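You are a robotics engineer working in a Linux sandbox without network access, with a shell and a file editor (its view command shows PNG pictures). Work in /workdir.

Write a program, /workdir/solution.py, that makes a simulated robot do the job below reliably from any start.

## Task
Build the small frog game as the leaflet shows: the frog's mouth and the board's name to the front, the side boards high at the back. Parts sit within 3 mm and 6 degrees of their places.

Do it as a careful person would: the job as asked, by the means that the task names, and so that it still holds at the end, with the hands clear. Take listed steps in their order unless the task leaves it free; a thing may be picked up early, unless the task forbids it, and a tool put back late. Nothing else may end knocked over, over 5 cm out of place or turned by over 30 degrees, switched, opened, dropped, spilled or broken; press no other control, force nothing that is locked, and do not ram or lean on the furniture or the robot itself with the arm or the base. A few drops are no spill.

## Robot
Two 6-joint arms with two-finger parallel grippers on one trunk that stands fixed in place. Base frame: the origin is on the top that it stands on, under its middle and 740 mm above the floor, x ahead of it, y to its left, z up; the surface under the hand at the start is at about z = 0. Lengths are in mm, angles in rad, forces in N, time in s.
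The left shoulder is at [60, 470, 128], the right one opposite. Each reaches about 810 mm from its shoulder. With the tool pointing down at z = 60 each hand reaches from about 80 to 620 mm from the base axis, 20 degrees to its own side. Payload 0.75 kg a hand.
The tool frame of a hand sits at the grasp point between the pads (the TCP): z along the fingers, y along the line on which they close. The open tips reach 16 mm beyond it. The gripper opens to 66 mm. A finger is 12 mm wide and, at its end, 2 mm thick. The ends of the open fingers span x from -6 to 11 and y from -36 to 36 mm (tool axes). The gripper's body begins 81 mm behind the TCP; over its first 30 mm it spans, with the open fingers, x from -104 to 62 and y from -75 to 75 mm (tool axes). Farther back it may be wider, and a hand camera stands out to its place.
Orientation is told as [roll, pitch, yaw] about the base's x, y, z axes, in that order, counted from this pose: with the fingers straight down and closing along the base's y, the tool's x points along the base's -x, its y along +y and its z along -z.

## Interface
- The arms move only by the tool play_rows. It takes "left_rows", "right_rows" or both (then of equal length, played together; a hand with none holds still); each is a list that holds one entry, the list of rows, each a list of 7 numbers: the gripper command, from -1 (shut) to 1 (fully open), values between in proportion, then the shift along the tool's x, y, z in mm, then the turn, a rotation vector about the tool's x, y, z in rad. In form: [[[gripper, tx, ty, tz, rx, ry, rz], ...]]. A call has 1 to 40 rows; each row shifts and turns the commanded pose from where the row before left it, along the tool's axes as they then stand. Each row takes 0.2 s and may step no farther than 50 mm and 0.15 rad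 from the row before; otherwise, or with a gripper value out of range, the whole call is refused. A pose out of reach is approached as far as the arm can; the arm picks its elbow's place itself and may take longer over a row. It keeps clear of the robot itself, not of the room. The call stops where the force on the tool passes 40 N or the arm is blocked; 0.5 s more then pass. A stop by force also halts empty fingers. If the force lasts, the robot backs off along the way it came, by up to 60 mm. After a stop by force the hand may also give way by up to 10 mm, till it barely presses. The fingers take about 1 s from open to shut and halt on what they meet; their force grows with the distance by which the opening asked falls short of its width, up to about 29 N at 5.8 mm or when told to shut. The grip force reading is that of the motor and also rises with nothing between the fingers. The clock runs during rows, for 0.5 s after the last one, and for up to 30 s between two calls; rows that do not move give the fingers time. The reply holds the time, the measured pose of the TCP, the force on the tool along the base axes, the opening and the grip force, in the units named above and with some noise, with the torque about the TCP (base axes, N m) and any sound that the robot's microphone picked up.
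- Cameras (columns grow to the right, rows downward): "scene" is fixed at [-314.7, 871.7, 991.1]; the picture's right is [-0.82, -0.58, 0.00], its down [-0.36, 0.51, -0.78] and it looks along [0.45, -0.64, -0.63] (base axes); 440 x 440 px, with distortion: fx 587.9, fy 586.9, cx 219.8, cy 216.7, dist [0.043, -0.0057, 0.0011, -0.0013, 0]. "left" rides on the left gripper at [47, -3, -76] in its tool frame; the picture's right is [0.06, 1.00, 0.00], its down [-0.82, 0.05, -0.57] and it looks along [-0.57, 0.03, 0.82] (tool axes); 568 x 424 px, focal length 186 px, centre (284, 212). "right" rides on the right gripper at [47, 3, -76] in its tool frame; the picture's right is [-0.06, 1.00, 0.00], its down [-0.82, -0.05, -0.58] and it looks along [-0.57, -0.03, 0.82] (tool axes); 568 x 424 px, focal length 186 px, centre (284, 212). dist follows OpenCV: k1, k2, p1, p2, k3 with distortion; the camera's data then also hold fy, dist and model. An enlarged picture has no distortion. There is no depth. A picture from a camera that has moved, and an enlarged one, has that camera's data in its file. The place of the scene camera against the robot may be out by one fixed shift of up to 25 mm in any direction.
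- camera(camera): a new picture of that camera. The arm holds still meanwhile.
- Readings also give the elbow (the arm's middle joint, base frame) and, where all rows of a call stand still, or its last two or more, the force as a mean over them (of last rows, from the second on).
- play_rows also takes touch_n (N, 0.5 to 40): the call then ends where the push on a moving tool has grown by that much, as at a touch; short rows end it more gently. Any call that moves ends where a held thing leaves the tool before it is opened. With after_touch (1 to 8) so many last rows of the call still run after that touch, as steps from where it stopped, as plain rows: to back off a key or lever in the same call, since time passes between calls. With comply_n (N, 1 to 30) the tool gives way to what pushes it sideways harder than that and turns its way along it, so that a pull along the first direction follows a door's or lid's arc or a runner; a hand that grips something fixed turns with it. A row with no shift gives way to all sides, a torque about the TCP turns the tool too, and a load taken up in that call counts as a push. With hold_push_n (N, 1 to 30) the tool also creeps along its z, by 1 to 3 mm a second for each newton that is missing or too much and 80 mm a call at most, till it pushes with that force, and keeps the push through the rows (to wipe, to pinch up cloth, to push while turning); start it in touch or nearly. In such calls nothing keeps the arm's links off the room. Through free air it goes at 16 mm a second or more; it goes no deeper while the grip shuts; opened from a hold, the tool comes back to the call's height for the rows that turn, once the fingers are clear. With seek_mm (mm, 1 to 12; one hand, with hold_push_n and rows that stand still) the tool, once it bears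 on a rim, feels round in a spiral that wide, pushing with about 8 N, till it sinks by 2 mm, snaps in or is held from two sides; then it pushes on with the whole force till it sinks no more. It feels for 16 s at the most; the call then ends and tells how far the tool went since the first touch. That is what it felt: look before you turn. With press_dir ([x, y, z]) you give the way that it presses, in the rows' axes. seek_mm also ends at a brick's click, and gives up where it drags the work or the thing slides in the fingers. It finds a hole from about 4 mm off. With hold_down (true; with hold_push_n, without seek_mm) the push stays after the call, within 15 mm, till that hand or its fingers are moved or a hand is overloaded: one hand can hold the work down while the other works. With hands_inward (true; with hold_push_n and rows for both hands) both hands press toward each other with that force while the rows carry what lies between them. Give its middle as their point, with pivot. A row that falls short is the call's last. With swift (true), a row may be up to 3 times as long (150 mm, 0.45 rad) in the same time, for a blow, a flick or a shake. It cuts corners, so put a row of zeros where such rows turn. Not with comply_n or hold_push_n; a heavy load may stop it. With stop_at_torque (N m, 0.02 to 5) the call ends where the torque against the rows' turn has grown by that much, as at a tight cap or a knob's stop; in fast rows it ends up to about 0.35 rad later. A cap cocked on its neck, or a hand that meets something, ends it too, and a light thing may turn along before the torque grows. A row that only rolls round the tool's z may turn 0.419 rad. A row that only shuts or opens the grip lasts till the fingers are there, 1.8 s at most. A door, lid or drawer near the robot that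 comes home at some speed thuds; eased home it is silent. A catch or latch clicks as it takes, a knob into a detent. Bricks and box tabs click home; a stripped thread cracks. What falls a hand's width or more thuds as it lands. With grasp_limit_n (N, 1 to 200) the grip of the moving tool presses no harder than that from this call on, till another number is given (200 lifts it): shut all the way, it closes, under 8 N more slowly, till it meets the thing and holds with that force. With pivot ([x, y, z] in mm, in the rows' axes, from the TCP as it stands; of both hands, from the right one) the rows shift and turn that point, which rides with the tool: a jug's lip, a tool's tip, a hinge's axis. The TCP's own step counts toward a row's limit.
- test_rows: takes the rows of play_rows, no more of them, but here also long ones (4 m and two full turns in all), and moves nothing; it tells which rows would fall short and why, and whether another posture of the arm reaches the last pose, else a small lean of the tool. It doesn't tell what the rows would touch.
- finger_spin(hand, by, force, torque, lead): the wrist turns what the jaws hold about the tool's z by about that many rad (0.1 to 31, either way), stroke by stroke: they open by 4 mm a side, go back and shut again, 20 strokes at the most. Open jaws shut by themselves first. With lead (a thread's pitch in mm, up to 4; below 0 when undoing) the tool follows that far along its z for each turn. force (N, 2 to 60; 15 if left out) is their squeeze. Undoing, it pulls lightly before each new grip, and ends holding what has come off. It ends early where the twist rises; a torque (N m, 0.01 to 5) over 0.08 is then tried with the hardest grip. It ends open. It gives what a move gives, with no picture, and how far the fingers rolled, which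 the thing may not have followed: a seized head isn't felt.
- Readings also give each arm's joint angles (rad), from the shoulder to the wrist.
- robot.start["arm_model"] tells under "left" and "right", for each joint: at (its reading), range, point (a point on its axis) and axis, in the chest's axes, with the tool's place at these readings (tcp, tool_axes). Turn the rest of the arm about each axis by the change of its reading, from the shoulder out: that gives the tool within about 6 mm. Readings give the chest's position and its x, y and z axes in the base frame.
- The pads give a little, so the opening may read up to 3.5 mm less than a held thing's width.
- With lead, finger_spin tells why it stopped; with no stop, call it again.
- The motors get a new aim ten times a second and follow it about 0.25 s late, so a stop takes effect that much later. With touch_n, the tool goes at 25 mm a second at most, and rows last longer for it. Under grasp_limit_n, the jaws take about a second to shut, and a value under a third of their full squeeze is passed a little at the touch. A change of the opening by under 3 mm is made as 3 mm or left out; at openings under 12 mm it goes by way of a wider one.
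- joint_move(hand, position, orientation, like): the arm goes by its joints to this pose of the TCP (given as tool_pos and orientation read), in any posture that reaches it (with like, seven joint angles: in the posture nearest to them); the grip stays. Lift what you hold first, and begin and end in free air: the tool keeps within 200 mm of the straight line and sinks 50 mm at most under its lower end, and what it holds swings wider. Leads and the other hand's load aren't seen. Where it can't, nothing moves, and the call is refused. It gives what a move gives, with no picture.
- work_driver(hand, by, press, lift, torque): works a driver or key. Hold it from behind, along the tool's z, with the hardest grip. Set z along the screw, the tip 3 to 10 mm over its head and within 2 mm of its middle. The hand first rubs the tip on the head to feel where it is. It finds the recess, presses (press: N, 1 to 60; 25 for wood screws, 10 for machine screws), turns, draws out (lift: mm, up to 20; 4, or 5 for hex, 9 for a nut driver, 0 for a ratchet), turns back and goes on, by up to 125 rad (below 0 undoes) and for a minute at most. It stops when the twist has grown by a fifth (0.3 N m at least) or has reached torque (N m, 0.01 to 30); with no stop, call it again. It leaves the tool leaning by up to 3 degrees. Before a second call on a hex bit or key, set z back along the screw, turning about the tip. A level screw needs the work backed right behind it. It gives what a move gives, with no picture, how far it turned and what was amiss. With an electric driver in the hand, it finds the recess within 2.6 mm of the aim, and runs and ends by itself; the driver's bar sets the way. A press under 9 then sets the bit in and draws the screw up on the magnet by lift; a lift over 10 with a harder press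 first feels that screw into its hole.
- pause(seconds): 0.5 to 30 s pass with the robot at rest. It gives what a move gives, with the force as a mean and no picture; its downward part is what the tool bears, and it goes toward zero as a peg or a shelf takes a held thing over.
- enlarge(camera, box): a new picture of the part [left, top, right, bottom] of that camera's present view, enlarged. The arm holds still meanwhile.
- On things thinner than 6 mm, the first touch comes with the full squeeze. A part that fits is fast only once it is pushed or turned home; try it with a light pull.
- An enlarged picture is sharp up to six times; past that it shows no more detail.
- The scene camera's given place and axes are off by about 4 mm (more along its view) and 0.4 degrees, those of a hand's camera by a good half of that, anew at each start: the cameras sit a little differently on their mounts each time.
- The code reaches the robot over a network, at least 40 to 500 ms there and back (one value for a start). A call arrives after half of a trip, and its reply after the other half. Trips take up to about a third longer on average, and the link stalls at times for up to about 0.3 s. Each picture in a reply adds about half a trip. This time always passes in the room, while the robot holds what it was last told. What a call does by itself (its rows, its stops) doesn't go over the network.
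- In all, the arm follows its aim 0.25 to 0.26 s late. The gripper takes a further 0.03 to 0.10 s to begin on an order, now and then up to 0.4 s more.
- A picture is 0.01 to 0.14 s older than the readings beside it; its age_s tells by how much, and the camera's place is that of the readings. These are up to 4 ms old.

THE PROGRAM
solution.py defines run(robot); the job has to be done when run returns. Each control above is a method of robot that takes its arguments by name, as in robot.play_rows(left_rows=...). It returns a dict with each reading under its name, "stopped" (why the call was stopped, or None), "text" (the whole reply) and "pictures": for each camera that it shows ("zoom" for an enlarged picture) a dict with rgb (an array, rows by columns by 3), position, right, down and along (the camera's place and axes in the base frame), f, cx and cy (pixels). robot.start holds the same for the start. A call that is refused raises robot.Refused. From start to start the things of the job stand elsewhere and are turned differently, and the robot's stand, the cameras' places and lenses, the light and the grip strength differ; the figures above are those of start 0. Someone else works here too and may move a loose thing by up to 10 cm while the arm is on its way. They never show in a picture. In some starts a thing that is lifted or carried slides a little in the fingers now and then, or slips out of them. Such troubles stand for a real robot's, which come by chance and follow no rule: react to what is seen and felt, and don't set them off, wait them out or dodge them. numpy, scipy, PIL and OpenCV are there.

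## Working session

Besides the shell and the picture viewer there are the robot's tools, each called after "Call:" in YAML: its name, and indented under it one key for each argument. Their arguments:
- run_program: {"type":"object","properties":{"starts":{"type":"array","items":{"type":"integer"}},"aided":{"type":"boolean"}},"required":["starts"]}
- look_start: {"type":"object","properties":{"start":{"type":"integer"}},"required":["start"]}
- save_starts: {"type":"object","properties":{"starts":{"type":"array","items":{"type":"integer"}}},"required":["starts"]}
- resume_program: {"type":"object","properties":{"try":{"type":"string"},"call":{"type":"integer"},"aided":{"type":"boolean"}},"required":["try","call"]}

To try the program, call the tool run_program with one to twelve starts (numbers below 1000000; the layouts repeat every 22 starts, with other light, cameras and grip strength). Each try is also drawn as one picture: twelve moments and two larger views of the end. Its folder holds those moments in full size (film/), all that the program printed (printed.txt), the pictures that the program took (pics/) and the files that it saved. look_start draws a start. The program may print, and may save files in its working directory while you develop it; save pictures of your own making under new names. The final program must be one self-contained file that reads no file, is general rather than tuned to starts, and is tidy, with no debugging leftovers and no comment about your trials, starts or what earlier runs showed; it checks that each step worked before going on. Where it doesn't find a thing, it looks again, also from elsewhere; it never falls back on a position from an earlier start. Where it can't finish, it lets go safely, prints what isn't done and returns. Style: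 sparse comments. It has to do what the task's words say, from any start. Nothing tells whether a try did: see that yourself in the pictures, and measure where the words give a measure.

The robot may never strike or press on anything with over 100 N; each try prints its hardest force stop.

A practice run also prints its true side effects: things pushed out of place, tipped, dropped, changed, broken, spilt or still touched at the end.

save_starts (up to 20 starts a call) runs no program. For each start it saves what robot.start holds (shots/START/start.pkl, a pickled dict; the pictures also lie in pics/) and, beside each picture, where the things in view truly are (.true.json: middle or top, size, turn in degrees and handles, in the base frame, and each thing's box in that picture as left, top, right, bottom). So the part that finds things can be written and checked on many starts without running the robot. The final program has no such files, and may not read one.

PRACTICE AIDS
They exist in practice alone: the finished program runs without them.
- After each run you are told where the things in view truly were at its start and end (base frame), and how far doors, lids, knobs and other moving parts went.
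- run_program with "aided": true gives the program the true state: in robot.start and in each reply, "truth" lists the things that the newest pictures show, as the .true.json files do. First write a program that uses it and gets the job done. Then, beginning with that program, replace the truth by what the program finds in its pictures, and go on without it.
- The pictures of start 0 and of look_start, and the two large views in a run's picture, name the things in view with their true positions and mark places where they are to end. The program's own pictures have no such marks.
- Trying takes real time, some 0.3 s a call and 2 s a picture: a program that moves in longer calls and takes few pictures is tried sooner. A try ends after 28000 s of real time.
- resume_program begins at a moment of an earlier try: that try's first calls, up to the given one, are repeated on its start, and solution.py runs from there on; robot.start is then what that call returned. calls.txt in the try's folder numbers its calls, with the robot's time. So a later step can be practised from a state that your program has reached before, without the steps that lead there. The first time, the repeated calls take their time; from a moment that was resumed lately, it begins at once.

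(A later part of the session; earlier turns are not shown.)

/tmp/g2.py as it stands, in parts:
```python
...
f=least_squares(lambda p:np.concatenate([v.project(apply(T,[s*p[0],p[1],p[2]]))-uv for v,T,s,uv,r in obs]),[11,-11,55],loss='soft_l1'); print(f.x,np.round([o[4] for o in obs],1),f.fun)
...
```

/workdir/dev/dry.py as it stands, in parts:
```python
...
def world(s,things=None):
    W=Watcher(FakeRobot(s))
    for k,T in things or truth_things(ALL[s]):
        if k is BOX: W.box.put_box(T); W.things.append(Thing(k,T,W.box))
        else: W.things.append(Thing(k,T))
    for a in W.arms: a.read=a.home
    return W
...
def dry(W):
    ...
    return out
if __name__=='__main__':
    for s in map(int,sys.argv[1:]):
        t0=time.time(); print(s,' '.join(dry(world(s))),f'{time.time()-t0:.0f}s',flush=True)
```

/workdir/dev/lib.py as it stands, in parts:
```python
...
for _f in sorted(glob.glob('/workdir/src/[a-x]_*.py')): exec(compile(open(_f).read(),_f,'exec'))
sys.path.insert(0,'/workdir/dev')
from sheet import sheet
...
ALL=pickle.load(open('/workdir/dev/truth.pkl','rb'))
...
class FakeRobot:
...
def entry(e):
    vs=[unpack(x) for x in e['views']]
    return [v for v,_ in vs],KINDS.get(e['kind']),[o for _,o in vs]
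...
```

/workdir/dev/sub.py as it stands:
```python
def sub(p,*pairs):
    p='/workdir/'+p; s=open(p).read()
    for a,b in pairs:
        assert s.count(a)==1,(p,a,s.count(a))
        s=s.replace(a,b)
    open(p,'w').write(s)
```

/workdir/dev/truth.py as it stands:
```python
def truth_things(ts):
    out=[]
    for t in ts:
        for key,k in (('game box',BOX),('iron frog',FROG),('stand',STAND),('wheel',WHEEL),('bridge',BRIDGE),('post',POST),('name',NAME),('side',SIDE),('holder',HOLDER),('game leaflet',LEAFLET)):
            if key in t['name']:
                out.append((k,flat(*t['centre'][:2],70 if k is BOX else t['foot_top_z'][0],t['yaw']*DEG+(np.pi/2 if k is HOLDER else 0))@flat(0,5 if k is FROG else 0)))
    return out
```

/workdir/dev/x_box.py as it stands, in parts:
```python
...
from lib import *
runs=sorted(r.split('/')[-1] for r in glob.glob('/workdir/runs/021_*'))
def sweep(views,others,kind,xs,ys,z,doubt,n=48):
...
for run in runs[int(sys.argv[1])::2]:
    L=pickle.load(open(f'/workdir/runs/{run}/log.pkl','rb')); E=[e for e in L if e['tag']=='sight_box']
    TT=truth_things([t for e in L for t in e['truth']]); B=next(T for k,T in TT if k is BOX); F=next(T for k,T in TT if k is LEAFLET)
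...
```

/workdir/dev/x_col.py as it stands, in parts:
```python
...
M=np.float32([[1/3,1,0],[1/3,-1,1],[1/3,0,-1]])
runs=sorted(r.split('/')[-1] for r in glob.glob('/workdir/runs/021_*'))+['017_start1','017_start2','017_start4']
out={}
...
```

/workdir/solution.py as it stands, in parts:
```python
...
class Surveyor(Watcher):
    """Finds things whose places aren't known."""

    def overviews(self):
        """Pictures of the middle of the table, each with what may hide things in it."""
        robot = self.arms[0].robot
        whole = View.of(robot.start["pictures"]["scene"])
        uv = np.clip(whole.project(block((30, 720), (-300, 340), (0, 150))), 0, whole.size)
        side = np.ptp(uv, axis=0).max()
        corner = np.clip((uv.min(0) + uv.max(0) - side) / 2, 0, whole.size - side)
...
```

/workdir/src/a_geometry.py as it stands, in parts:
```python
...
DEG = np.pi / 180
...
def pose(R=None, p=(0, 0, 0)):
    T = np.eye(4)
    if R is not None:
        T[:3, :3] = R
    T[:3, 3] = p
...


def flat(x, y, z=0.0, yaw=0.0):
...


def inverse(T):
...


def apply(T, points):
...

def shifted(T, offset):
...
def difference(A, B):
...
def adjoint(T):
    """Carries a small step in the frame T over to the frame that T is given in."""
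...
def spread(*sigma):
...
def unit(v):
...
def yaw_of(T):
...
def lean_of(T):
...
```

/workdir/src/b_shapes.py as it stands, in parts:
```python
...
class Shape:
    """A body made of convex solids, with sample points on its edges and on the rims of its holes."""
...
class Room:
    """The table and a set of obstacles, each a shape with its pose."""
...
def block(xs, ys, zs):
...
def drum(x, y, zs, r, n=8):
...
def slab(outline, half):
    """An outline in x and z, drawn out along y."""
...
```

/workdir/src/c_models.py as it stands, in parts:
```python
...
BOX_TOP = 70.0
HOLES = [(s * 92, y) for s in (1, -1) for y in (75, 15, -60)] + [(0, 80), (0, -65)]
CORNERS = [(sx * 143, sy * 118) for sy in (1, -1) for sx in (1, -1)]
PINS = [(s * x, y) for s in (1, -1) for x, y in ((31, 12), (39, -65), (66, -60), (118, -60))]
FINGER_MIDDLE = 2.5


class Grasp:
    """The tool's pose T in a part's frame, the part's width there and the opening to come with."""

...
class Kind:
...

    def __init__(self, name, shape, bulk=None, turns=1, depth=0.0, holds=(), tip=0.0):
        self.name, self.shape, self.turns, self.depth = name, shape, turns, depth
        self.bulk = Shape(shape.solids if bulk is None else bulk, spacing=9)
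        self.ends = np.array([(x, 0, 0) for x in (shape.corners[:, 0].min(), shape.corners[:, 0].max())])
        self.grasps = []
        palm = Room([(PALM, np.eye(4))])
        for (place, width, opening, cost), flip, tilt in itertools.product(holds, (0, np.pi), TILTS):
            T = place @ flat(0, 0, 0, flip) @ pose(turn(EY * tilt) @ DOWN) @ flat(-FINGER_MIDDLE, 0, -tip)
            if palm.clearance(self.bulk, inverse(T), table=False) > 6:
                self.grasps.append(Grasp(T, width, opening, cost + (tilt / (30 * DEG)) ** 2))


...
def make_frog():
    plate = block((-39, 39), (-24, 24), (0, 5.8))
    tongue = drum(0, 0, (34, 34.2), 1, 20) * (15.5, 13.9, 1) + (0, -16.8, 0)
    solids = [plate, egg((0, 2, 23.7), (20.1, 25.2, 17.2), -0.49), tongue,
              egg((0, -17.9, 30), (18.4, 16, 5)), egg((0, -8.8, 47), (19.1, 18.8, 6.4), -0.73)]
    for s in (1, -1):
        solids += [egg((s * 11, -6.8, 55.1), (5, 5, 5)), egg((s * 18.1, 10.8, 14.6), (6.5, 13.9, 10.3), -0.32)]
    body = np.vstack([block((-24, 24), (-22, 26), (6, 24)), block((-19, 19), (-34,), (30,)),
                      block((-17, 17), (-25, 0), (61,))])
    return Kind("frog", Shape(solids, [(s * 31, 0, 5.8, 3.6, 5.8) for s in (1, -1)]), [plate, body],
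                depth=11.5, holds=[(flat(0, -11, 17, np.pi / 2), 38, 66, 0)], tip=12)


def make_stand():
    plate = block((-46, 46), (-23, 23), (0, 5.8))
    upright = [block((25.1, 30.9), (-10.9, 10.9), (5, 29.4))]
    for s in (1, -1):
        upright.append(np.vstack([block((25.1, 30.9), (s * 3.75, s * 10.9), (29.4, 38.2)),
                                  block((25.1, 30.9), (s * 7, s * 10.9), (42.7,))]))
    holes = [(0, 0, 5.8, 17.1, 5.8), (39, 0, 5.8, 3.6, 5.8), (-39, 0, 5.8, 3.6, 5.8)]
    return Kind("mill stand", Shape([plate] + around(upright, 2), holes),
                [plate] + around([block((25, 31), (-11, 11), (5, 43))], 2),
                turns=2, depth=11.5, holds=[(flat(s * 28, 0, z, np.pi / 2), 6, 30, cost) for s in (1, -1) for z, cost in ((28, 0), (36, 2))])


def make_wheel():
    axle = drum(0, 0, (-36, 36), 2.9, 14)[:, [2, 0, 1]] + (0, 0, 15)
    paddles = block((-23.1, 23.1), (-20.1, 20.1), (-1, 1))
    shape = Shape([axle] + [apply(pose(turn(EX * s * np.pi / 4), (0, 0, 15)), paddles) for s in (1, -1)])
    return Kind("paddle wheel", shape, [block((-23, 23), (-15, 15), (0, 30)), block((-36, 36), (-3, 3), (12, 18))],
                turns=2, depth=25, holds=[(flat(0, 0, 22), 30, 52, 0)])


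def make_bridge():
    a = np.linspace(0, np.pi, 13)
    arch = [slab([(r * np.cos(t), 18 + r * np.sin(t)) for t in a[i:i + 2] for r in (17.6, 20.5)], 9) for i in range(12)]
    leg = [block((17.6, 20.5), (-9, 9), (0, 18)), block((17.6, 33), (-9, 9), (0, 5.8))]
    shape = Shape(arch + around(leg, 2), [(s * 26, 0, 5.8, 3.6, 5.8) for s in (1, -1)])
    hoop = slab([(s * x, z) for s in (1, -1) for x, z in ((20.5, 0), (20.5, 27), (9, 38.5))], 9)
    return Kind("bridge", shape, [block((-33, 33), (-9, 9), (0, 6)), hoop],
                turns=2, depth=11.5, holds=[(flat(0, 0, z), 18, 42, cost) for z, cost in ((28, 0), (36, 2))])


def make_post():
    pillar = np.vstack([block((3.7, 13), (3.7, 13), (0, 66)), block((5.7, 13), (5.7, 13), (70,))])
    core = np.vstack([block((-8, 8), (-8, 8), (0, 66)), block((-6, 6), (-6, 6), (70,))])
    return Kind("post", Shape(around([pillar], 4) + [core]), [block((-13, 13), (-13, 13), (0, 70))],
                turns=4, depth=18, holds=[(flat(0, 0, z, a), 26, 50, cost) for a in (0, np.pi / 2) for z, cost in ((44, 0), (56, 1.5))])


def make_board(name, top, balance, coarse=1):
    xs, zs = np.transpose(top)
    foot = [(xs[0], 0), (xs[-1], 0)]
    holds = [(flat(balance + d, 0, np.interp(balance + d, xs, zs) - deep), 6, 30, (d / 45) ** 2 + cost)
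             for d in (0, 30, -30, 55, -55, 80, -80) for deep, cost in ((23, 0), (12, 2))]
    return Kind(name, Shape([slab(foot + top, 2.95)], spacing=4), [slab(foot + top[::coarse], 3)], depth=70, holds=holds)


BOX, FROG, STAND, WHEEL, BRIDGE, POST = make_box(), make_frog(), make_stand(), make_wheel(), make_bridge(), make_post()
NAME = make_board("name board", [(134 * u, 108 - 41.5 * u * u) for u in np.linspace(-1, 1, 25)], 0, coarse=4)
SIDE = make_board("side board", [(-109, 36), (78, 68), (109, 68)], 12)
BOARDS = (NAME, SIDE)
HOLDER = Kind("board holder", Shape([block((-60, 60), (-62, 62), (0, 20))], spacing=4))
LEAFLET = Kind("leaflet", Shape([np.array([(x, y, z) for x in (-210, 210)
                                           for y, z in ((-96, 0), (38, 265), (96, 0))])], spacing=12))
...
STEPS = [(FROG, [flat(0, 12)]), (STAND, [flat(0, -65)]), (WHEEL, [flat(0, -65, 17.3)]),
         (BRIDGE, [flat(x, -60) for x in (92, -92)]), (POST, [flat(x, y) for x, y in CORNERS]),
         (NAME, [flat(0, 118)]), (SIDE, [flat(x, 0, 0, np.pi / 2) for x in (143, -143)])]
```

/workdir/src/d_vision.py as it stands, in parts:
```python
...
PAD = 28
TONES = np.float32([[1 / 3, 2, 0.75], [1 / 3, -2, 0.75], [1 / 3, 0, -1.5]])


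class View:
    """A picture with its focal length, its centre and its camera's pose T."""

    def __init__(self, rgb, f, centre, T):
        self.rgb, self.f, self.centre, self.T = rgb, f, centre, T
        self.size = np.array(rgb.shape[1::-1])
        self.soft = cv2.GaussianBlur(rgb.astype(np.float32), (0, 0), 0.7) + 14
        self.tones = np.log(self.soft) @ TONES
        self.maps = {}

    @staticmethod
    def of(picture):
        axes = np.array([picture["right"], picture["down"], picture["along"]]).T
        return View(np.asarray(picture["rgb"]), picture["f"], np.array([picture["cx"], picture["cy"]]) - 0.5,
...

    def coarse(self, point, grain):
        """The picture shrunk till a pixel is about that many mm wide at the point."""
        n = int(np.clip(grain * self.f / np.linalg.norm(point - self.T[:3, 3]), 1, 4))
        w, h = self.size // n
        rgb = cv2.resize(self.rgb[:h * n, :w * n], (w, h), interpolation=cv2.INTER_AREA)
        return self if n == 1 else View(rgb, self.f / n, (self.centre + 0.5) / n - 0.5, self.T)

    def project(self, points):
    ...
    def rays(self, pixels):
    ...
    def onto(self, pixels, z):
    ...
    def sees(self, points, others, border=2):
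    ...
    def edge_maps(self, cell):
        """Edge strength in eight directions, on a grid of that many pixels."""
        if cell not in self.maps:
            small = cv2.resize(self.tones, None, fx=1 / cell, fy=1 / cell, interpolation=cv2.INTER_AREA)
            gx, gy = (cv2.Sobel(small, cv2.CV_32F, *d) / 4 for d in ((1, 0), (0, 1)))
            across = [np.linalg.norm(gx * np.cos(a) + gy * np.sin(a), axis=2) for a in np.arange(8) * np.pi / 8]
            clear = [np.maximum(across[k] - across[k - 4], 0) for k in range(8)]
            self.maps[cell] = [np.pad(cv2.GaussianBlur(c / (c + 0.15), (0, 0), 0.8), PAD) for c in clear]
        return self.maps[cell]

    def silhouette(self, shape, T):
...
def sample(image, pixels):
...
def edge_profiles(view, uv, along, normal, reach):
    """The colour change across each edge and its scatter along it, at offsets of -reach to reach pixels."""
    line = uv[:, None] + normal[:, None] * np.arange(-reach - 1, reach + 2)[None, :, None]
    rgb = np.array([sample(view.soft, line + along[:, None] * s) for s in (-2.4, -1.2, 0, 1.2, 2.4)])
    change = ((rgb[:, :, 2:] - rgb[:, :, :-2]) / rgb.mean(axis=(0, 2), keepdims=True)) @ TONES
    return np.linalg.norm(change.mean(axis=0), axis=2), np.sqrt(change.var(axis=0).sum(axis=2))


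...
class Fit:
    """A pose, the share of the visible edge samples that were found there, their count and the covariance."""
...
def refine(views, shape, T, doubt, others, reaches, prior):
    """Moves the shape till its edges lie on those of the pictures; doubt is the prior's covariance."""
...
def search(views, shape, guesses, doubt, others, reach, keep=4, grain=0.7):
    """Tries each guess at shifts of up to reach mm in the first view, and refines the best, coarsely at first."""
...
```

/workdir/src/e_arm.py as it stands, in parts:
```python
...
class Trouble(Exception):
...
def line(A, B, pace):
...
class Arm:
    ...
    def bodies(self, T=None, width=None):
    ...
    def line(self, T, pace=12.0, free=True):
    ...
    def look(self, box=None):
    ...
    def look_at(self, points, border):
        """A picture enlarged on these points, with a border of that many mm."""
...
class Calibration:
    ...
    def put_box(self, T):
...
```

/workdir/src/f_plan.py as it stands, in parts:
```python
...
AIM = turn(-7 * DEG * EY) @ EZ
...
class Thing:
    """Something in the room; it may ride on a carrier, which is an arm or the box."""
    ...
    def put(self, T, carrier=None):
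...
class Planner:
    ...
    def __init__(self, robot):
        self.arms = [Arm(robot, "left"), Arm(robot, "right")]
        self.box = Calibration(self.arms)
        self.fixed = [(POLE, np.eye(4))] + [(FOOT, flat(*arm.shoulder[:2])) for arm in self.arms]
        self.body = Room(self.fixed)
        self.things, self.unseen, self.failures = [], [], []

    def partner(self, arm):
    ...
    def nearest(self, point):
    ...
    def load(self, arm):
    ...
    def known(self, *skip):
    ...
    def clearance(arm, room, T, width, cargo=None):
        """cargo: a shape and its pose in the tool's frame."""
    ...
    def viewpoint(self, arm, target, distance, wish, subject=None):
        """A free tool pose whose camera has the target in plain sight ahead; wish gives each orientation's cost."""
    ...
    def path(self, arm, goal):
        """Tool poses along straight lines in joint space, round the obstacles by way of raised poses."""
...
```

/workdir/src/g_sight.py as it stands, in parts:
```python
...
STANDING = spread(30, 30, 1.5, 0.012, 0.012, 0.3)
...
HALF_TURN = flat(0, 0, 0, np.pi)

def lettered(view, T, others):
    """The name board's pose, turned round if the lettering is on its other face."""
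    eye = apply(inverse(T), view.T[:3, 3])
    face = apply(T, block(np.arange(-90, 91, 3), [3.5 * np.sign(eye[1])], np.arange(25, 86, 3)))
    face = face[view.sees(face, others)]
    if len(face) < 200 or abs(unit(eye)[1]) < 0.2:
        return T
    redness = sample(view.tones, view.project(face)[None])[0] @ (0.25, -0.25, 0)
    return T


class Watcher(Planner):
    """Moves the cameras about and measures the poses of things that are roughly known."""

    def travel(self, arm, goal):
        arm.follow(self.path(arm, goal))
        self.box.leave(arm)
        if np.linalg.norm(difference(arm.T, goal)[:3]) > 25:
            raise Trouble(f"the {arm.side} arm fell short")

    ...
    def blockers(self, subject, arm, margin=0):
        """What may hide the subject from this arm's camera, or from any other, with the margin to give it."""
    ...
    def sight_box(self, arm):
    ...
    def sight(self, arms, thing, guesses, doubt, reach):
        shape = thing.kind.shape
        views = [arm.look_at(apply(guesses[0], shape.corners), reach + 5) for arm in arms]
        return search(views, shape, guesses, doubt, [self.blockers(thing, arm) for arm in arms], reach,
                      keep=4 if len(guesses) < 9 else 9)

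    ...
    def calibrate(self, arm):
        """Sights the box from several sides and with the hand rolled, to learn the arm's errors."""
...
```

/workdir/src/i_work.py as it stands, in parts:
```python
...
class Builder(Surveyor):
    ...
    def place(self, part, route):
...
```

```bash
cd /workdir && python - <<'P'
import sys; sys.path.insert(0,'dev')
from sub import sub
sub('src/c_models.py',
("FINGER_MIDDLE = 2.5\n","""FINGER_MIDDLE = 2.5
# A tint weighs a pixel's lightness, redness and yellowness; the two figures are where it begins and is full.
GREEN, RED = ((0, -1, 0), 0.13, 0.3), ((0, 1, 0), 0.28, 0.48)
YELLOW, BLACK = ((0, 0.5, 1), 0.15, 0.4), ((-1, 0, -1), 0.3, 0.7)
"""),
("""    def __init__(self, name, shape, bulk=None, turns=1, depth=0.0, holds=(), tip=0.0):
        self.name, self.shape, self.turns, self.depth = name, shape, turns, depth
""","""    def __init__(self, name, shape, bulk=None, tint=None, turns=1, depth=0.0, holds=(), tip=0.0):
        self.name, self.shape, self.tint, self.turns, self.depth = name, shape, tint, turns, depth
        self.rests = [np.eye(4)]
"""),
("[plate, body],\n","[plate, body], GREEN,\n"),
("(5, 43))], 2),\n","(5, 43))], 2), BLACK,\n"),
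("""(12, 18))],
                turns=2""","""(12, 18))],
                YELLOW, turns=2"""),
("(0, 6)), hoop],\n","(0, 6)), hoop], BLACK,\n"),
("(-13, 13), (0, 70))],\n","(-13, 13), (0, 70))], YELLOW,\n"),
("def make_board(name, top,","def make_board(name, tint, top,"),
("[slab(foot + top[::coarse], 3)], depth=70, holds=holds)","[slab(foot + top[::coarse], 3)], tint,\n                depth=70, holds=holds)"),
('"name board", [','"name board", GREEN, ['),('"side board", [','"side board", RED, ['),
("BOARDS = (NAME, SIDE)\n","""BOARDS = (NAME, SIDE)
MARKS = Shape([drum(x, y, (-1, 0), 20) for x, y in HOLES] + [drum(x, y, (0, 20), 9) for x, y in CORNERS], spacing=40)
"""))
sub('src/d_vision.py',
("""TONES = np.float32([[1 / 3, 2, 0.75], [1 / 3, -2, 0.75], [1 / 3, 0, -1.5]])
""","""TONES = np.float32([[1 / 3, 2, 0.75], [1 / 3, -2, 0.75], [1 / 3, 0, -1.5]])
HUES = np.float32([[1 / 3, 1, 0], [1 / 3, -1, 1], [1 / 3, 0, -1]])
"""),
('''    """A picture with its focal length, its centre and its camera's pose T."""

    def __init__(self, rgb, f, centre, T):
        self.rgb, self.f, self.centre, self.T = rgb, f, centre, T
''','''    """A picture with its focal length, its centre and its camera's pose T; with a tint, only its edges count."""

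    def __init__(self, rgb, f, centre, T, tint=None):
        self.rgb, self.f, self.centre, self.T, self.tint = rgb, f, centre, T, tint
'''),
("""        self.maps = {}
""","""        self.gate = np.ones(rgb.shape[:2], np.float32) if tint is None else cv2.dilate(self.likeness(tint), np.ones((5, 5)))
        self.maps = {}
"""),
("""    def coarse(self, point, grain):""",'''    @functools.cached_property
    def hues(self):
        """Lightness and yellowness against the surroundings, and redness against grey wood."""
        hues = np.log(self.soft) @ HUES
        small = np.clip((cv2.resize(hues, (71, 53), interpolation=cv2.INTER_AREA) + (-2, 0, 1)) * 64, 0, 255)
        ground = cv2.resize(cv2.medianBlur(small.astype(np.uint8), 19), tuple(self.size)) / 64 - (-2, 0, 1)
        return (hues - ground * (1, 0, 1) - (0, 0.17, 0)).astype(np.float32)

    def likeness(self, tint):
        weights, low, high = tint
        return np.clip((self.hues @ np.float32(weights) - low) / (high - low), 0, 1)

    def fill(self, kind, T, others):
        """How much of what shows of the part at T has its tint."""
        inside = self.silhouette(kind.shape, T) > 0
        pixels = np.argwhere(inside)[::7, ::-1]
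        depth = apply(inverse(self.T) @ T, kind.shape.middle)[2] - min(kind.shape.radius, 30)
        u, v = pixels[self.sees(self.T[:3, 3] + self.rays(pixels) * depth, others)].T
        return self.likeness(kind.tint)[v, u].sum() / (len(u) + 1)

    def of_kind(self, kind):
        return View(self.rgb, self.f, self.centre, self.T, kind.tint) if kind in BOARDS else self

    def coarse(self, point, grain):'''),
("(self.centre + 0.5) / n - 0.5, self.T)","(self.centre + 0.5) / n - 0.5, self.T, self.tint)"),
("""            clear = [np.maximum(across[k] - across[k - 4], 0) for k in range(8)]
            self.maps[cell] = [np.pad(cv2.GaussianBlur(c / (c + 0.15), (0, 0), 0.8), PAD) for c in clear]
""","""            clear = [np.maximum(across[k] - across[k - 4], 0) for k in range(8)]
            gate = cv2.resize(self.gate, None, fx=1 / cell, fy=1 / cell, interpolation=cv2.INTER_AREA)
            self.maps[cell] = [np.pad(cv2.GaussianBlur(gate * c / (c + 0.15), (0, 0), 0.8), PAD) for c in clear]
"""),
("""    return np.linalg.norm(change.mean(axis=0), axis=2), np.sqrt""","""    strength = np.linalg.norm(change.mean(axis=0), axis=2) * sample(view.gate, line[:, 1:-1])
    return strength, np.sqrt"""))
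sub('src/g_sight.py',
(open('src/g_sight.py').read().split('def lettered')[1].split('class Watcher')[0].join(['def lettered','']),'''def lettered(view, T, others):
    """The name board's pose, turned round if need be so that the lettering is on its -y face; None if unseen."""
    eye = apply(inverse(T), view.T[:3, 3])
    face = apply(T, block(np.arange(-90, 91, 3), [3.5 * np.sign(eye[1])], np.arange(40, 80, 2)))
    face = face[view.sees(face, others)]
    if len(face) < 400 or abs(unit(eye - (0, 0, 60))[1]) < 0.17:
        return None
    redness = sample(view.hues, view.project(face)[None])[0, :, 1]
    gold = np.mean((redness > np.percentile(redness, 25) + 0.25) & (redness < 0.3)) > 0.06
    return T if gold == (eye[1] < 0) else T @ HALF_TURN


'''),
("arm.look_at(apply(guesses[0], shape.corners), reach + 5) for arm","arm.look_at(apply(guesses[0], shape.corners), reach + 5).of_kind(thing.kind) for arm"))
P
cat > src/h_survey.py <<'P'

# ------------------------------------------------------------------ survey

SPOTS = np.array([(x, y, 20.0) for x in range(0, 700, 60) for y in range(-540, 541, 60)])
TILE = [142, 0, 426, 212]
LOW_THINGS = Shape([block((-100, 900), (-700, 700), (0, 125))], spacing=200)
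FAR_THINGS = Shape([block((520, 900), (-330, 330), (0, 280))], spacing=200)
FALLEN = spread(30, 30, 4, 0.15, 0.15, 0.3)


def sweep(view, others, kind, xs, ys, z, yaws, doubt):
    guesses = [flat(x, y, z, yaw) for x in xs for y in ys for yaw in yaws]
    return search([view], kind.shape, guesses, doubt, [others], 36, keep=12, grain=3)


class Surveyor(Watcher):
    """Finds things whose places aren't known."""

    def missing(self, kind=None):
        return [t for t in self.things if t.local is None and kind in (None, t.kind)]

    def overlook(self, arm, target, distance, wish):
        if self.load(arm):
            return False
        partner = self.partner(arm)
        if np.linalg.norm(partner.T[:3, 3] - target) < 450:
            self.rest(partner)
        goal = self.viewpoint(arm, np.array(target, float), distance, wish)
        if goal is not None:
            self.travel(arm, goal)
        return goal is not None

    def find_box(self):
        for x, arm in itertools.product((260, 380, 180), self.arms):
            if self.overlook(arm, (x, 0, 90), 340, lambda R: 3 * (1 + R[2, 2]) + R[0, 0]):
                view, others, doubt = arm.look(), [(*arm.bodies()[0], 1)], spread(60, 60, 15, 0.05, 0.05, 0.2)
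                T = sweep(view, others, BOX, range(160, 461, 60), range(-120, 181, 60), BOX_TOP,
                          np.arange(48) * np.pi / 24, doubt).T
                fit = search([view], BOX.shape, [T, T @ HALF_TURN], doubt, [others], 15, grain=1.5)
                if fit.share > 0.6 and fit.count > 250:
                    self.box.put_box(fit.T)
                    if self.sight_box(arm):
                        return
        raise Trouble("the box isn't found")

    def find_leaflet(self, views, others):
        doubt, fits = spread(60, 60, 1, 0.003, 0.003, 0.2), []
        rough = [view.coarse(np.array([600, 0, 100]), 3) for view in views]
        for view, hiding in zip(views, others):
            T = sweep(view, hiding, LEAFLET, range(520, 761, 60), range(-120, 241, 60), 0,
                      np.arange(-120, -59, 7.5) * DEG, doubt).T
            fits.append(refine(rough, LEAFLET.shape, T, doubt, others, (8, 6, 4, 3, 2), T))
        fit = max(fits, key=lambda f: f.merit, default=Fit(None))
        if fit.share > 0.5:
            self.things.append(Thing(LEAFLET, fit.T))
            self.unseen.pop()

    def survey(self):
        self.unseen = [(LOW_THINGS, np.eye(4)), (FAR_THINGS, np.eye(4))]
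        for arm in self.arms:
            self.rest(arm)
        self.find_box()
        self.find_leaflet(*zip(*(sighting for arm in self.arms for sighting in self.calibrate(arm))))
        self.scan(self.box.T[:3, 3])
        self.unseen.pop(0)

    def patches(self, view, others, tint, size):
        """The pixels round which this tint gathers where no known thing is, the strongest first."""
        box = self.box.T
        cover = view.silhouette(MARKS, box)
        for shape, T, _ in others:
            outline = cv2.dilate(view.silhouette(shape, T), np.ones((9, 9)))
            cover |= outline & ~cv2.erode(view.silhouette(BOX.shape, box), np.ones((7, 7))) if shape is BOX.bulk else outline
        like = cv2.resize(view.likeness(tint) * (cover == 0), None, fx=0.25, fy=0.25, interpolation=cv2.INTER_AREA)
        like = cv2.GaussianBlur(like, (0, 0), size * view.f / view.T[2, 3] / 4, borderType=cv2.BORDER_CONSTANT)
        peaks = np.argwhere((like >= cv2.dilate(like, np.ones((7, 7)))) & (like > 0.14))
        return [p[::-1] * 4 + 1.5 for p in sorted(peaks, key=lambda p: -like[tuple(p)])[:8]]

    def identify(self, view, others, kind, pixel, fallen):
        """The best fit of a part round this pixel, on the box's top or on the table."""
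        fits, board = [], kind in BOARDS
        for rest in kind.rests if fallen else kind.rests[:1]:
            upright, middle = rest is kind.rests[0], apply(rest, kind.shape.middle)
            on_box = (np.abs(apply(inverse(self.box.T), view.onto(pixel, BOX_TOP + middle[2]))[:2]) < (160, 135)).all()
            floor = BOX_TOP if on_box else 6 * (board and upright)
            x, y, _ = view.onto(pixel, floor + middle[2])
            if not (-70 < x < 760 and abs(y) < 580):
                continue
            count = (48 if board else 24) // (kind.turns if upright else 1)
            guesses = [flat(x, y, floor, k * (7.5 if board else 15) * DEG) @ shifted(rest, -middle * (1, 1, 0))
                       for k in range(count)]
            into = adjoint(pose(rest[:3, :3].T))
            fits.append(search([view.of_kind(kind)], kind.shape, guesses, into @ (STANDING if upright else FALLEN) @ into.T,
                               [others], 45 if board else 20, keep=8, grain=1.5 if board else 0.7))
        return max(fits, key=lambda f: f.merit, default=Fit(np.eye(4)))

    def admit(self, view, others, kind, fit):
        """Takes a fit for a missing part if it's good, in full view and in a free place."""
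        T, holders = fit.T, [t for t in self.things if t.kind is HOLDER]
        upper = kind.shape.skin[apply(T, kind.shape.skin)[:, 2] >= apply(T, kind.shape.middle)[2]]
        if (not self.missing(kind) or fit.share < 0.62 or fit.count < 60 or view.fill(kind, T, others) < 0.45
                or view.sees(apply(T, upper), others).mean() < 0.9):
            return False
        if Room([(t.kind.bulk, t.T) for t in self.known(*holders)]).clearance(kind.shape, T, table=False) < -4:
            return False
        T = lettered(view, T, others) if kind is NAME else T
        if T is None:
            return False
        self.missing(kind)[0].put(T, self.box if apply(T, kind.shape.middle)[2] > BOX_TOP else None)
        if kind in BOARDS and lean_of(T) < 0.1 and T[2, 3] < 20:
            self.things.append(Thing(HOLDER, flat(T[0, 3], T[1, 3], 0, yaw_of(T))))
        return True

    def discover(self, arm, view, fallen):
        """Finds the missing parts in a picture; returns the poses of what is worth a closer look."""
        for part in self.known():
            if part.kind.tint and part.seat is None and part.carrier not in self.arms:
                others = self.blockers(part, arm)
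                if view.sees(apply(part.T, part.kind.bulk.skin), others).mean() > 0.7 and view.fill(part.kind, part.T, others) < 0.15:
                    part.local = None
        leads = []
        for kinds in ([SIDE], [FROG, NAME], [POST, WHEEL], [STAND, BRIDGE]):
            tried = []
            while any(self.missing(kind) for kind in kinds):
                others = self.blockers(None, arm)
                fresh = [p for p in self.patches(view, others, kinds[0].tint, 14)
                         if all(np.linalg.norm(p - q) > 18 for q in tried)]
                if not fresh or len(tried) > 10:
                    break
                tried.append(fresh[0])
                fits = [(self.identify(view, others, kind, fresh[0], fallen), kind) for kind in kinds]
                fit, kind = max(fits, key=lambda f: f[0].merit * view.fill(f[1], f[0].T, others) ** 0.5)
                if not self.admit(view, others, kind, fit) and fit.share > 0.4:
                    leads.append((fit.merit, kind, fit.T))
        return leads

    def scan(self, focus, fallen=False):
        """Looks over the table, outward from the focus, and again from aslant, till nothing is missing."""
        for slant in (0, 0.3, -0.3):
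            leads, followed = [], []
            todo = SPOTS[np.argsort(np.linalg.norm(SPOTS - focus, axis=1))]
            todo = todo[[self.body.clearance(MARKS, flat(*p)) is not None for p in todo]]
            while len(todo) and self.missing():
                spot, todo = todo[0], todo[1:]
                arm = self.nearest(spot)
                if self.overlook(arm, spot, 300, lambda R: 6 * (1 - R @ AIM @ unit(np.array([slant, slant / 2, -1])))):
                    view = arm.look(TILE)
                    leads += self.discover(arm, view, fallen or slant)
                    todo = todo[~view.sees(todo, self.blockers(None, arm, 4), border=40)]
P
python - <<'P'
import sys; sys.path.insert(0,'/workdir/dev')
from sub import sub
sub('src/f_plan.py',("        self.things, self.unseen, self.failures = [], [], []\n","""        self.things = [Thing(kind) for kind, seats in STEPS for _ in seats] + [Thing(BOX, self.box.T, self.box)]
        self.unseen, self.failures = [], []
"""))
sub('dev/dry.py',("    W=Watcher(FakeRobot(s))\n","    W=Watcher(FakeRobot(s)); W.things=[]\n"))
P
cat > dev/x_disc.py <<'P'
import sys; sys.path.insert(0,'/workdir/dev')
from lib import *
import lib
runs=sorted(r.split('/')[-1] for r in glob.glob('/workdir/runs/021_*') if '14' not in r)+['017_start1','017_start2','017_start4']
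def go(run,verbose=False,fallen=False):
    L=pickle.load(open(f'/workdir/runs/{run}/log.pkl','rb')); s=int(run.split('start')[1]); TT=truth_things(ALL[s]); t0=time.time()
    W=Surveyor(FakeRobot(s)); txt=[]; n=0
    for i,e in enumerate(L):
        if e['tag']!='tile': continue
        (v,),_,(oth,)=entry(e); W.box.put_box(e['box']); n+=1
        if n==1: W.things.append(Thing(LEAFLET,dict(e['known'])['leaflet']))
        rest=oth[2:]
        W.blockers=lambda subject,arm,margin=0:[(t.kind.bulk,t.T,margin+(t.kind not in (BOX,HOLDER))) for t in W.known(subject)]+rest
        def admit(view,others,kind,fit):
            c=[(np.linalg.norm(d[:3]),np.linalg.norm(d[3:])/DEG,K) for K,U in TT if K.tint for k in range(K.turns) for d in [difference(U@flat(0,0,0,2*np.pi*k/K.turns),fit.T)]]
            fill=view.fill(kind,fit.T,others); before=W.missing(kind)[:1]
            r=Surveyor.admit(W,view,others,kind,fit)
            if r: c=[(np.linalg.norm(d[:3]),np.linalg.norm(d[3:])/DEG,K) for K,U in TT if K.tint for k in range(K.turns) for d in [difference(U@flat(0,0,0,2*np.pi*k/K.turns),before[0].T)]]
            b=min(c,key=lambda c:c[0]+c[1]*.3); good=b[0]<14 and b[1]<8 and b[2] is kind
            ST.append((run,i,kind.name,r,good,fit.share,fit.count,fill,fit.T))
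            if r and not good or verbose: txt.append(f'#{i} {"ADMIT" if r else "no"} {kind.name} sh {fit.share:.2f} n {fit.count} fill {fill:.2f} -> {b[2].name} {b[0]:.0f}mm {b[1]:.0f}deg')
            return r
        W.admit=admit
        W.discover(None,v,fallen)
    print(run,'missing',[t.kind.name for t in W.missing()],f'{time.time()-t0:.0f}s',*txt,sep='\n   ' if txt else ' ',flush=True)
ST=[]
if __name__=='__main__':
    for run in runs[int(sys.argv[1])::2]: go(run)
    pickle.dump(ST,open(f'/tmp/st{sys.argv[1]}.pkl','wb'))
P
(python dev/x_disc.py 0 >/tmp/d1.txt 2>&1 & python dev/x_disc.py 1 > /tmp/d2.txt 2>&1; wait); cat /tmp/d1.txt /tmp/d2.txt
```

```text
021_start0 missing ['name board', 'side board'] 57s
021_start11 missing ['name board', 'side board'] 86s
021_start17 missing ['name board'] 76s
021_start3
   missing
   ['mill stand', 'name board', 'side board']
   86s
   #16 ADMIT side board sh 0.63 n 192 fill 0.84 -> side board 16mm 175deg
021_start7
   missing
   ['name board']
   57s
   #13 ADMIT side board sh 0.69 n 192 fill 0.82 -> side board 28mm 0deg
021_start9 missing ['name board', 'side board', 'side board'] 82s
017_start2 missing ['name board', 'side board', 'side board'] 67s
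021_start10
   missing
   ['post', 'name board', 'side board']
   71s
   #11 ADMIT side board sh 0.69 n 192 fill 0.77 -> side board 34mm 0deg
021_start16 missing ['name board', 'side board', 'side board'] 53s
021_start19 missing ['name board', 'side board', 'side board'] 77s
021_start5 missing ['name board', 'side board', 'side board'] 116s
021_start8 missing ['name board', 'side board', 'side board'] 78s
017_start1 missing ['name board', 'side board', 'side board'] 61s
017_start4
   missing
   ['name board', 'side board']
   68s
   #16 ADMIT side board sh 0.78 n 155 fill 0.94 -> side board 9mm 178deg
   #32 ADMIT paddle wheel sh 0.74 n 168 fill 0.97 -> paddle wheel 14mm 1deg
```

```bash
cd /workdir && python - <<'P'
import pickle,numpy as np
np.set_printoptions(precision=2,suppress=True,linewidth=200)
S=sum((pickle.load(open(f'/tmp/st{i}.pkl','rb')) for i in (0,1)),[])
for k in sorted({s[2] for s in S}):
    for name,sel in (('adm',lambda s:s[3]),('good-not',lambda s:s[4] and not s[3]),('bad',lambda s:not s[4] and not s[3])):
        d=np.array([s[5:8] for s in S if s[2]==k and sel(s)])
        if len(d): print(k,name,len(d),'share',np.percentile(d[:,0],[0,10,50,90,100]),'n',np.percentile(d[:,1],[0,50,100]),'fill',np.percentile(d[:,2],[0,10,50,90,100]),'lead-worthy',np.sum((d[:,0]>.5)&(d[:,2]>.45)))
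for s in S:
    if s[0] in('021_start3',) and s[2] in ('mill stand',) and s[4] or s[0]=='021_start10' and s[2]=='post' and s[4]: print(s[:8],s[8][:3,3])
print('bad high'); 
for s in S:
    if not s[4] and s[5]>.6 and s[6]>=60 and s[7]>.45 and 'board' not in s[2]: print(s[0],s[1],s[2],np.array(s[5:8]),s[8][:3,3])
P
```

```text
bridge adm 28 share [0.65 0.71 0.81 0.88 0.95] n [124. 215. 251.] fill [0.53 0.63 0.9  0.97 0.98] lead-worthy 28
bridge good-not 10 share [0.37 0.44 0.69 0.9  0.92] n [ 84.  120.5 226. ] fill [0.23 0.31 0.75 0.93 0.97] lead-worthy 5
bridge bad 256 share [0.09 0.24 0.36 0.56 1.  ] n [ 16.  148.5 258. ] fill [0.04 0.11 0.29 0.73 0.98] lead-worthy 15
frog adm 14 share [0.78 0.78 0.85 0.88 0.9 ] n [313.  343.5 416. ] fill [0.74 0.8  0.89 0.93 0.93] lead-worthy 14
frog good-not 3 share [0.45 0.53 0.86 0.9  0.91] n [224. 255. 395.] fill [0.76 0.79 0.9  0.92 0.93] lead-worthy 2
frog bad 263 share [0.   0.   0.25 0.41 0.83] n [  0. 202. 451.] fill [0.   0.   0.18 0.66 0.96] lead-worthy 3
mill stand adm 13 share [0.69 0.78 0.81 0.84 0.86] n [340. 471. 531.] fill [0.71 0.74 0.82 0.86 0.9 ] lead-worthy 13
mill stand good-not 9 share [0.31 0.33 0.37 0.61 0.77] n [308. 480. 505.] fill [0.53 0.6  0.77 0.83 0.85] lead-worthy 2
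mill stand bad 171 share [0.   0.   0.29 0.44 0.75] n [  0. 230. 544.] fill [0.   0.   0.14 0.4  0.71] lead-worthy 1
name board good-not 13 share [0.52 0.74 0.95 0.98 0.98] n [ 83. 162. 193.] fill [0.67 0.68 0.97 0.99 0.99] lead-worthy 13
name board bad 164 share [0.03 0.15 0.44 0.84 1.  ] n [  3.  78. 237.] fill [0.   0.11 0.44 0.88 0.99] lead-worthy 57
paddle wheel adm 14 share [0.64 0.65 0.8  0.87 0.92] n [168.  249.5 259. ] fill [0.82 0.88 0.98 0.99 0.99] lead-worthy 14
paddle wheel good-not 6 share [0.62 0.68 0.76 0.89 1.  ] n [ 32.  173.5 247. ] fill [0.4  0.49 0.85 0.98 0.98] lead-worthy 5
paddle wheel bad 324 share [0.14 0.26 0.37 0.53 0.96] n [  7. 190. 259.] fill [0.04 0.13 0.36 0.76 0.99] lead-worthy 20
post adm 55 share [0.69 0.75 0.83 0.88 0.92] n [133. 271. 405.] fill [0.47 0.67 0.93 0.97 0.98] lead-worthy 55
post good-not 40 share [0.32 0.71 0.82 0.91 0.95] n [ 63.  190.5 382. ] fill [0.28 0.51 0.93 0.98 0.99] lead-worthy 35
post bad 258 share [0.   0.   0.29 0.52 0.89] n [  0. 103. 405.] fill [0.   0.   0.23 0.71 0.97] lead-worthy 20
side board adm 9 share [0.63 0.68 0.78 0.94 0.97] n [128. 192. 192.] fill [0.77 0.81 0.94 0.98 0.98] lead-worthy 9
side board good-not 35 share [0.64 0.72 0.9  0.98 1.  ] n [ 56. 109. 165.] fill [0.81 0.88 0.95 0.99 1.  ] lead-worthy 35
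side board bad 257 share [0.   0.   0.22 0.74 1.  ] n [  0.  78. 192.] fill [0.   0.   0.24 0.88 1.  ] lead-worthy 66
('021_start3', 18, 'mill stand', False, True, np.float32(0.3643467), 489, np.float32(0.77639025)) [  -6.01 -276.7     0.19]
('021_start10', 12, 'post', False, True, np.float32(0.8516746), 209, np.float32(0.97429276)) [ 519.68 -139.64   -0.07]
('021_start10', 15, 'post', True, True, np.float32(0.75207615), 138, np.float32(0.94429255)) [ 521.92 -142.31    0.3 ]
('021_start10', 16, 'post', False, True, np.float32(0.61736727), 130, np.float32(0.89250785)) [ 224.01 -226.36    0.03]
('021_start10', 20, 'post', False, True, np.float32(0.7878788), 66, np.float32(0.9880269)) [ 222.82 -228.41    0.31]
('021_start10', 21, 'post', False, True, np.float32(0.80609983), 318, np.float32(0.9390354)) [ 549.74 -373.68    0.46]
('021_start10', 25, 'post', True, True, np.float32(0.81102276), 388, np.float32(0.96842164)) [ 548.01 -372.31    0.42]
('021_start10', 25, 'post', True, True, np.float32(0.79688376), 366, np.float32(0.97558326)) [ 490.35 -446.95   -0.03]
('021_start10', 26, 'post', False, True, np.float32(0.7756241), 110, np.float32(0.85341024)) [ 222.17 -223.58   -0.16]
bad high
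021_start0 20 post [  0.67 101.     0.78] [ 305.79 -348.29   -0.12]
021_start17 18 post [  0.62 181.     0.7 ] [562.99 -62.09   0.02]
021_start3 13 post [ 0.76 92.    0.76] [ 266.83 -316.22   -0.06]
021_start7 10 paddle wheel [ 0.67 73.    0.5 ] [ 223.35 -182.48    0.03]
021_start7 11 bridge [ 0.61 97.    0.77] [ 235.42 -321.74    0.15]
021_start7 13 post [ 0.64 82.    0.6 ] [149.84 354.6    0.02]
021_start7 15 bridge [  0.63 153.     0.46] [224.17 -90.49   0.05]
021_start9 17 post [  0.61 161.     0.65] [409.84 317.88   0.52]
021_start9 27 frog [  0.67 114.     0.45] [562.1  191.7    0.06]
021_start10 19 bridge [ 0.68 75.    0.53] [ 136.32 -275.55    0.1 ]
021_start10 24 post [ 0.61 85.    0.62] [393.68 222.35   0.06]
021_start5 18 post [  0.7  123.     0.76] [261.55 237.47  -0.17]
021_start8 21 post [  0.61 147.     0.53] [408.24 304.8    0.4 ]
021_start8 27 post [  0.65 105.     0.62] [177.96 291.98   0.02]
017_start1 10 post [ 0.73 66.    0.85] [ 381.81 -351.95   -0.3 ]
017_start1 10 post [ 0.89 85.    0.94] [ 530.54 -270.38    0.07]
017_start4 26 paddle wheel [  0.75 147.     0.98] [ 520.96 -465.     -0.24]
017_start4 28 paddle wheel [  0.92 119.     0.99] [ 520.55 -465.62   -0.09]
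017_start4 32 paddle wheel [  0.74 168.     0.97] [ 520.62 -464.79   -2.17]
```

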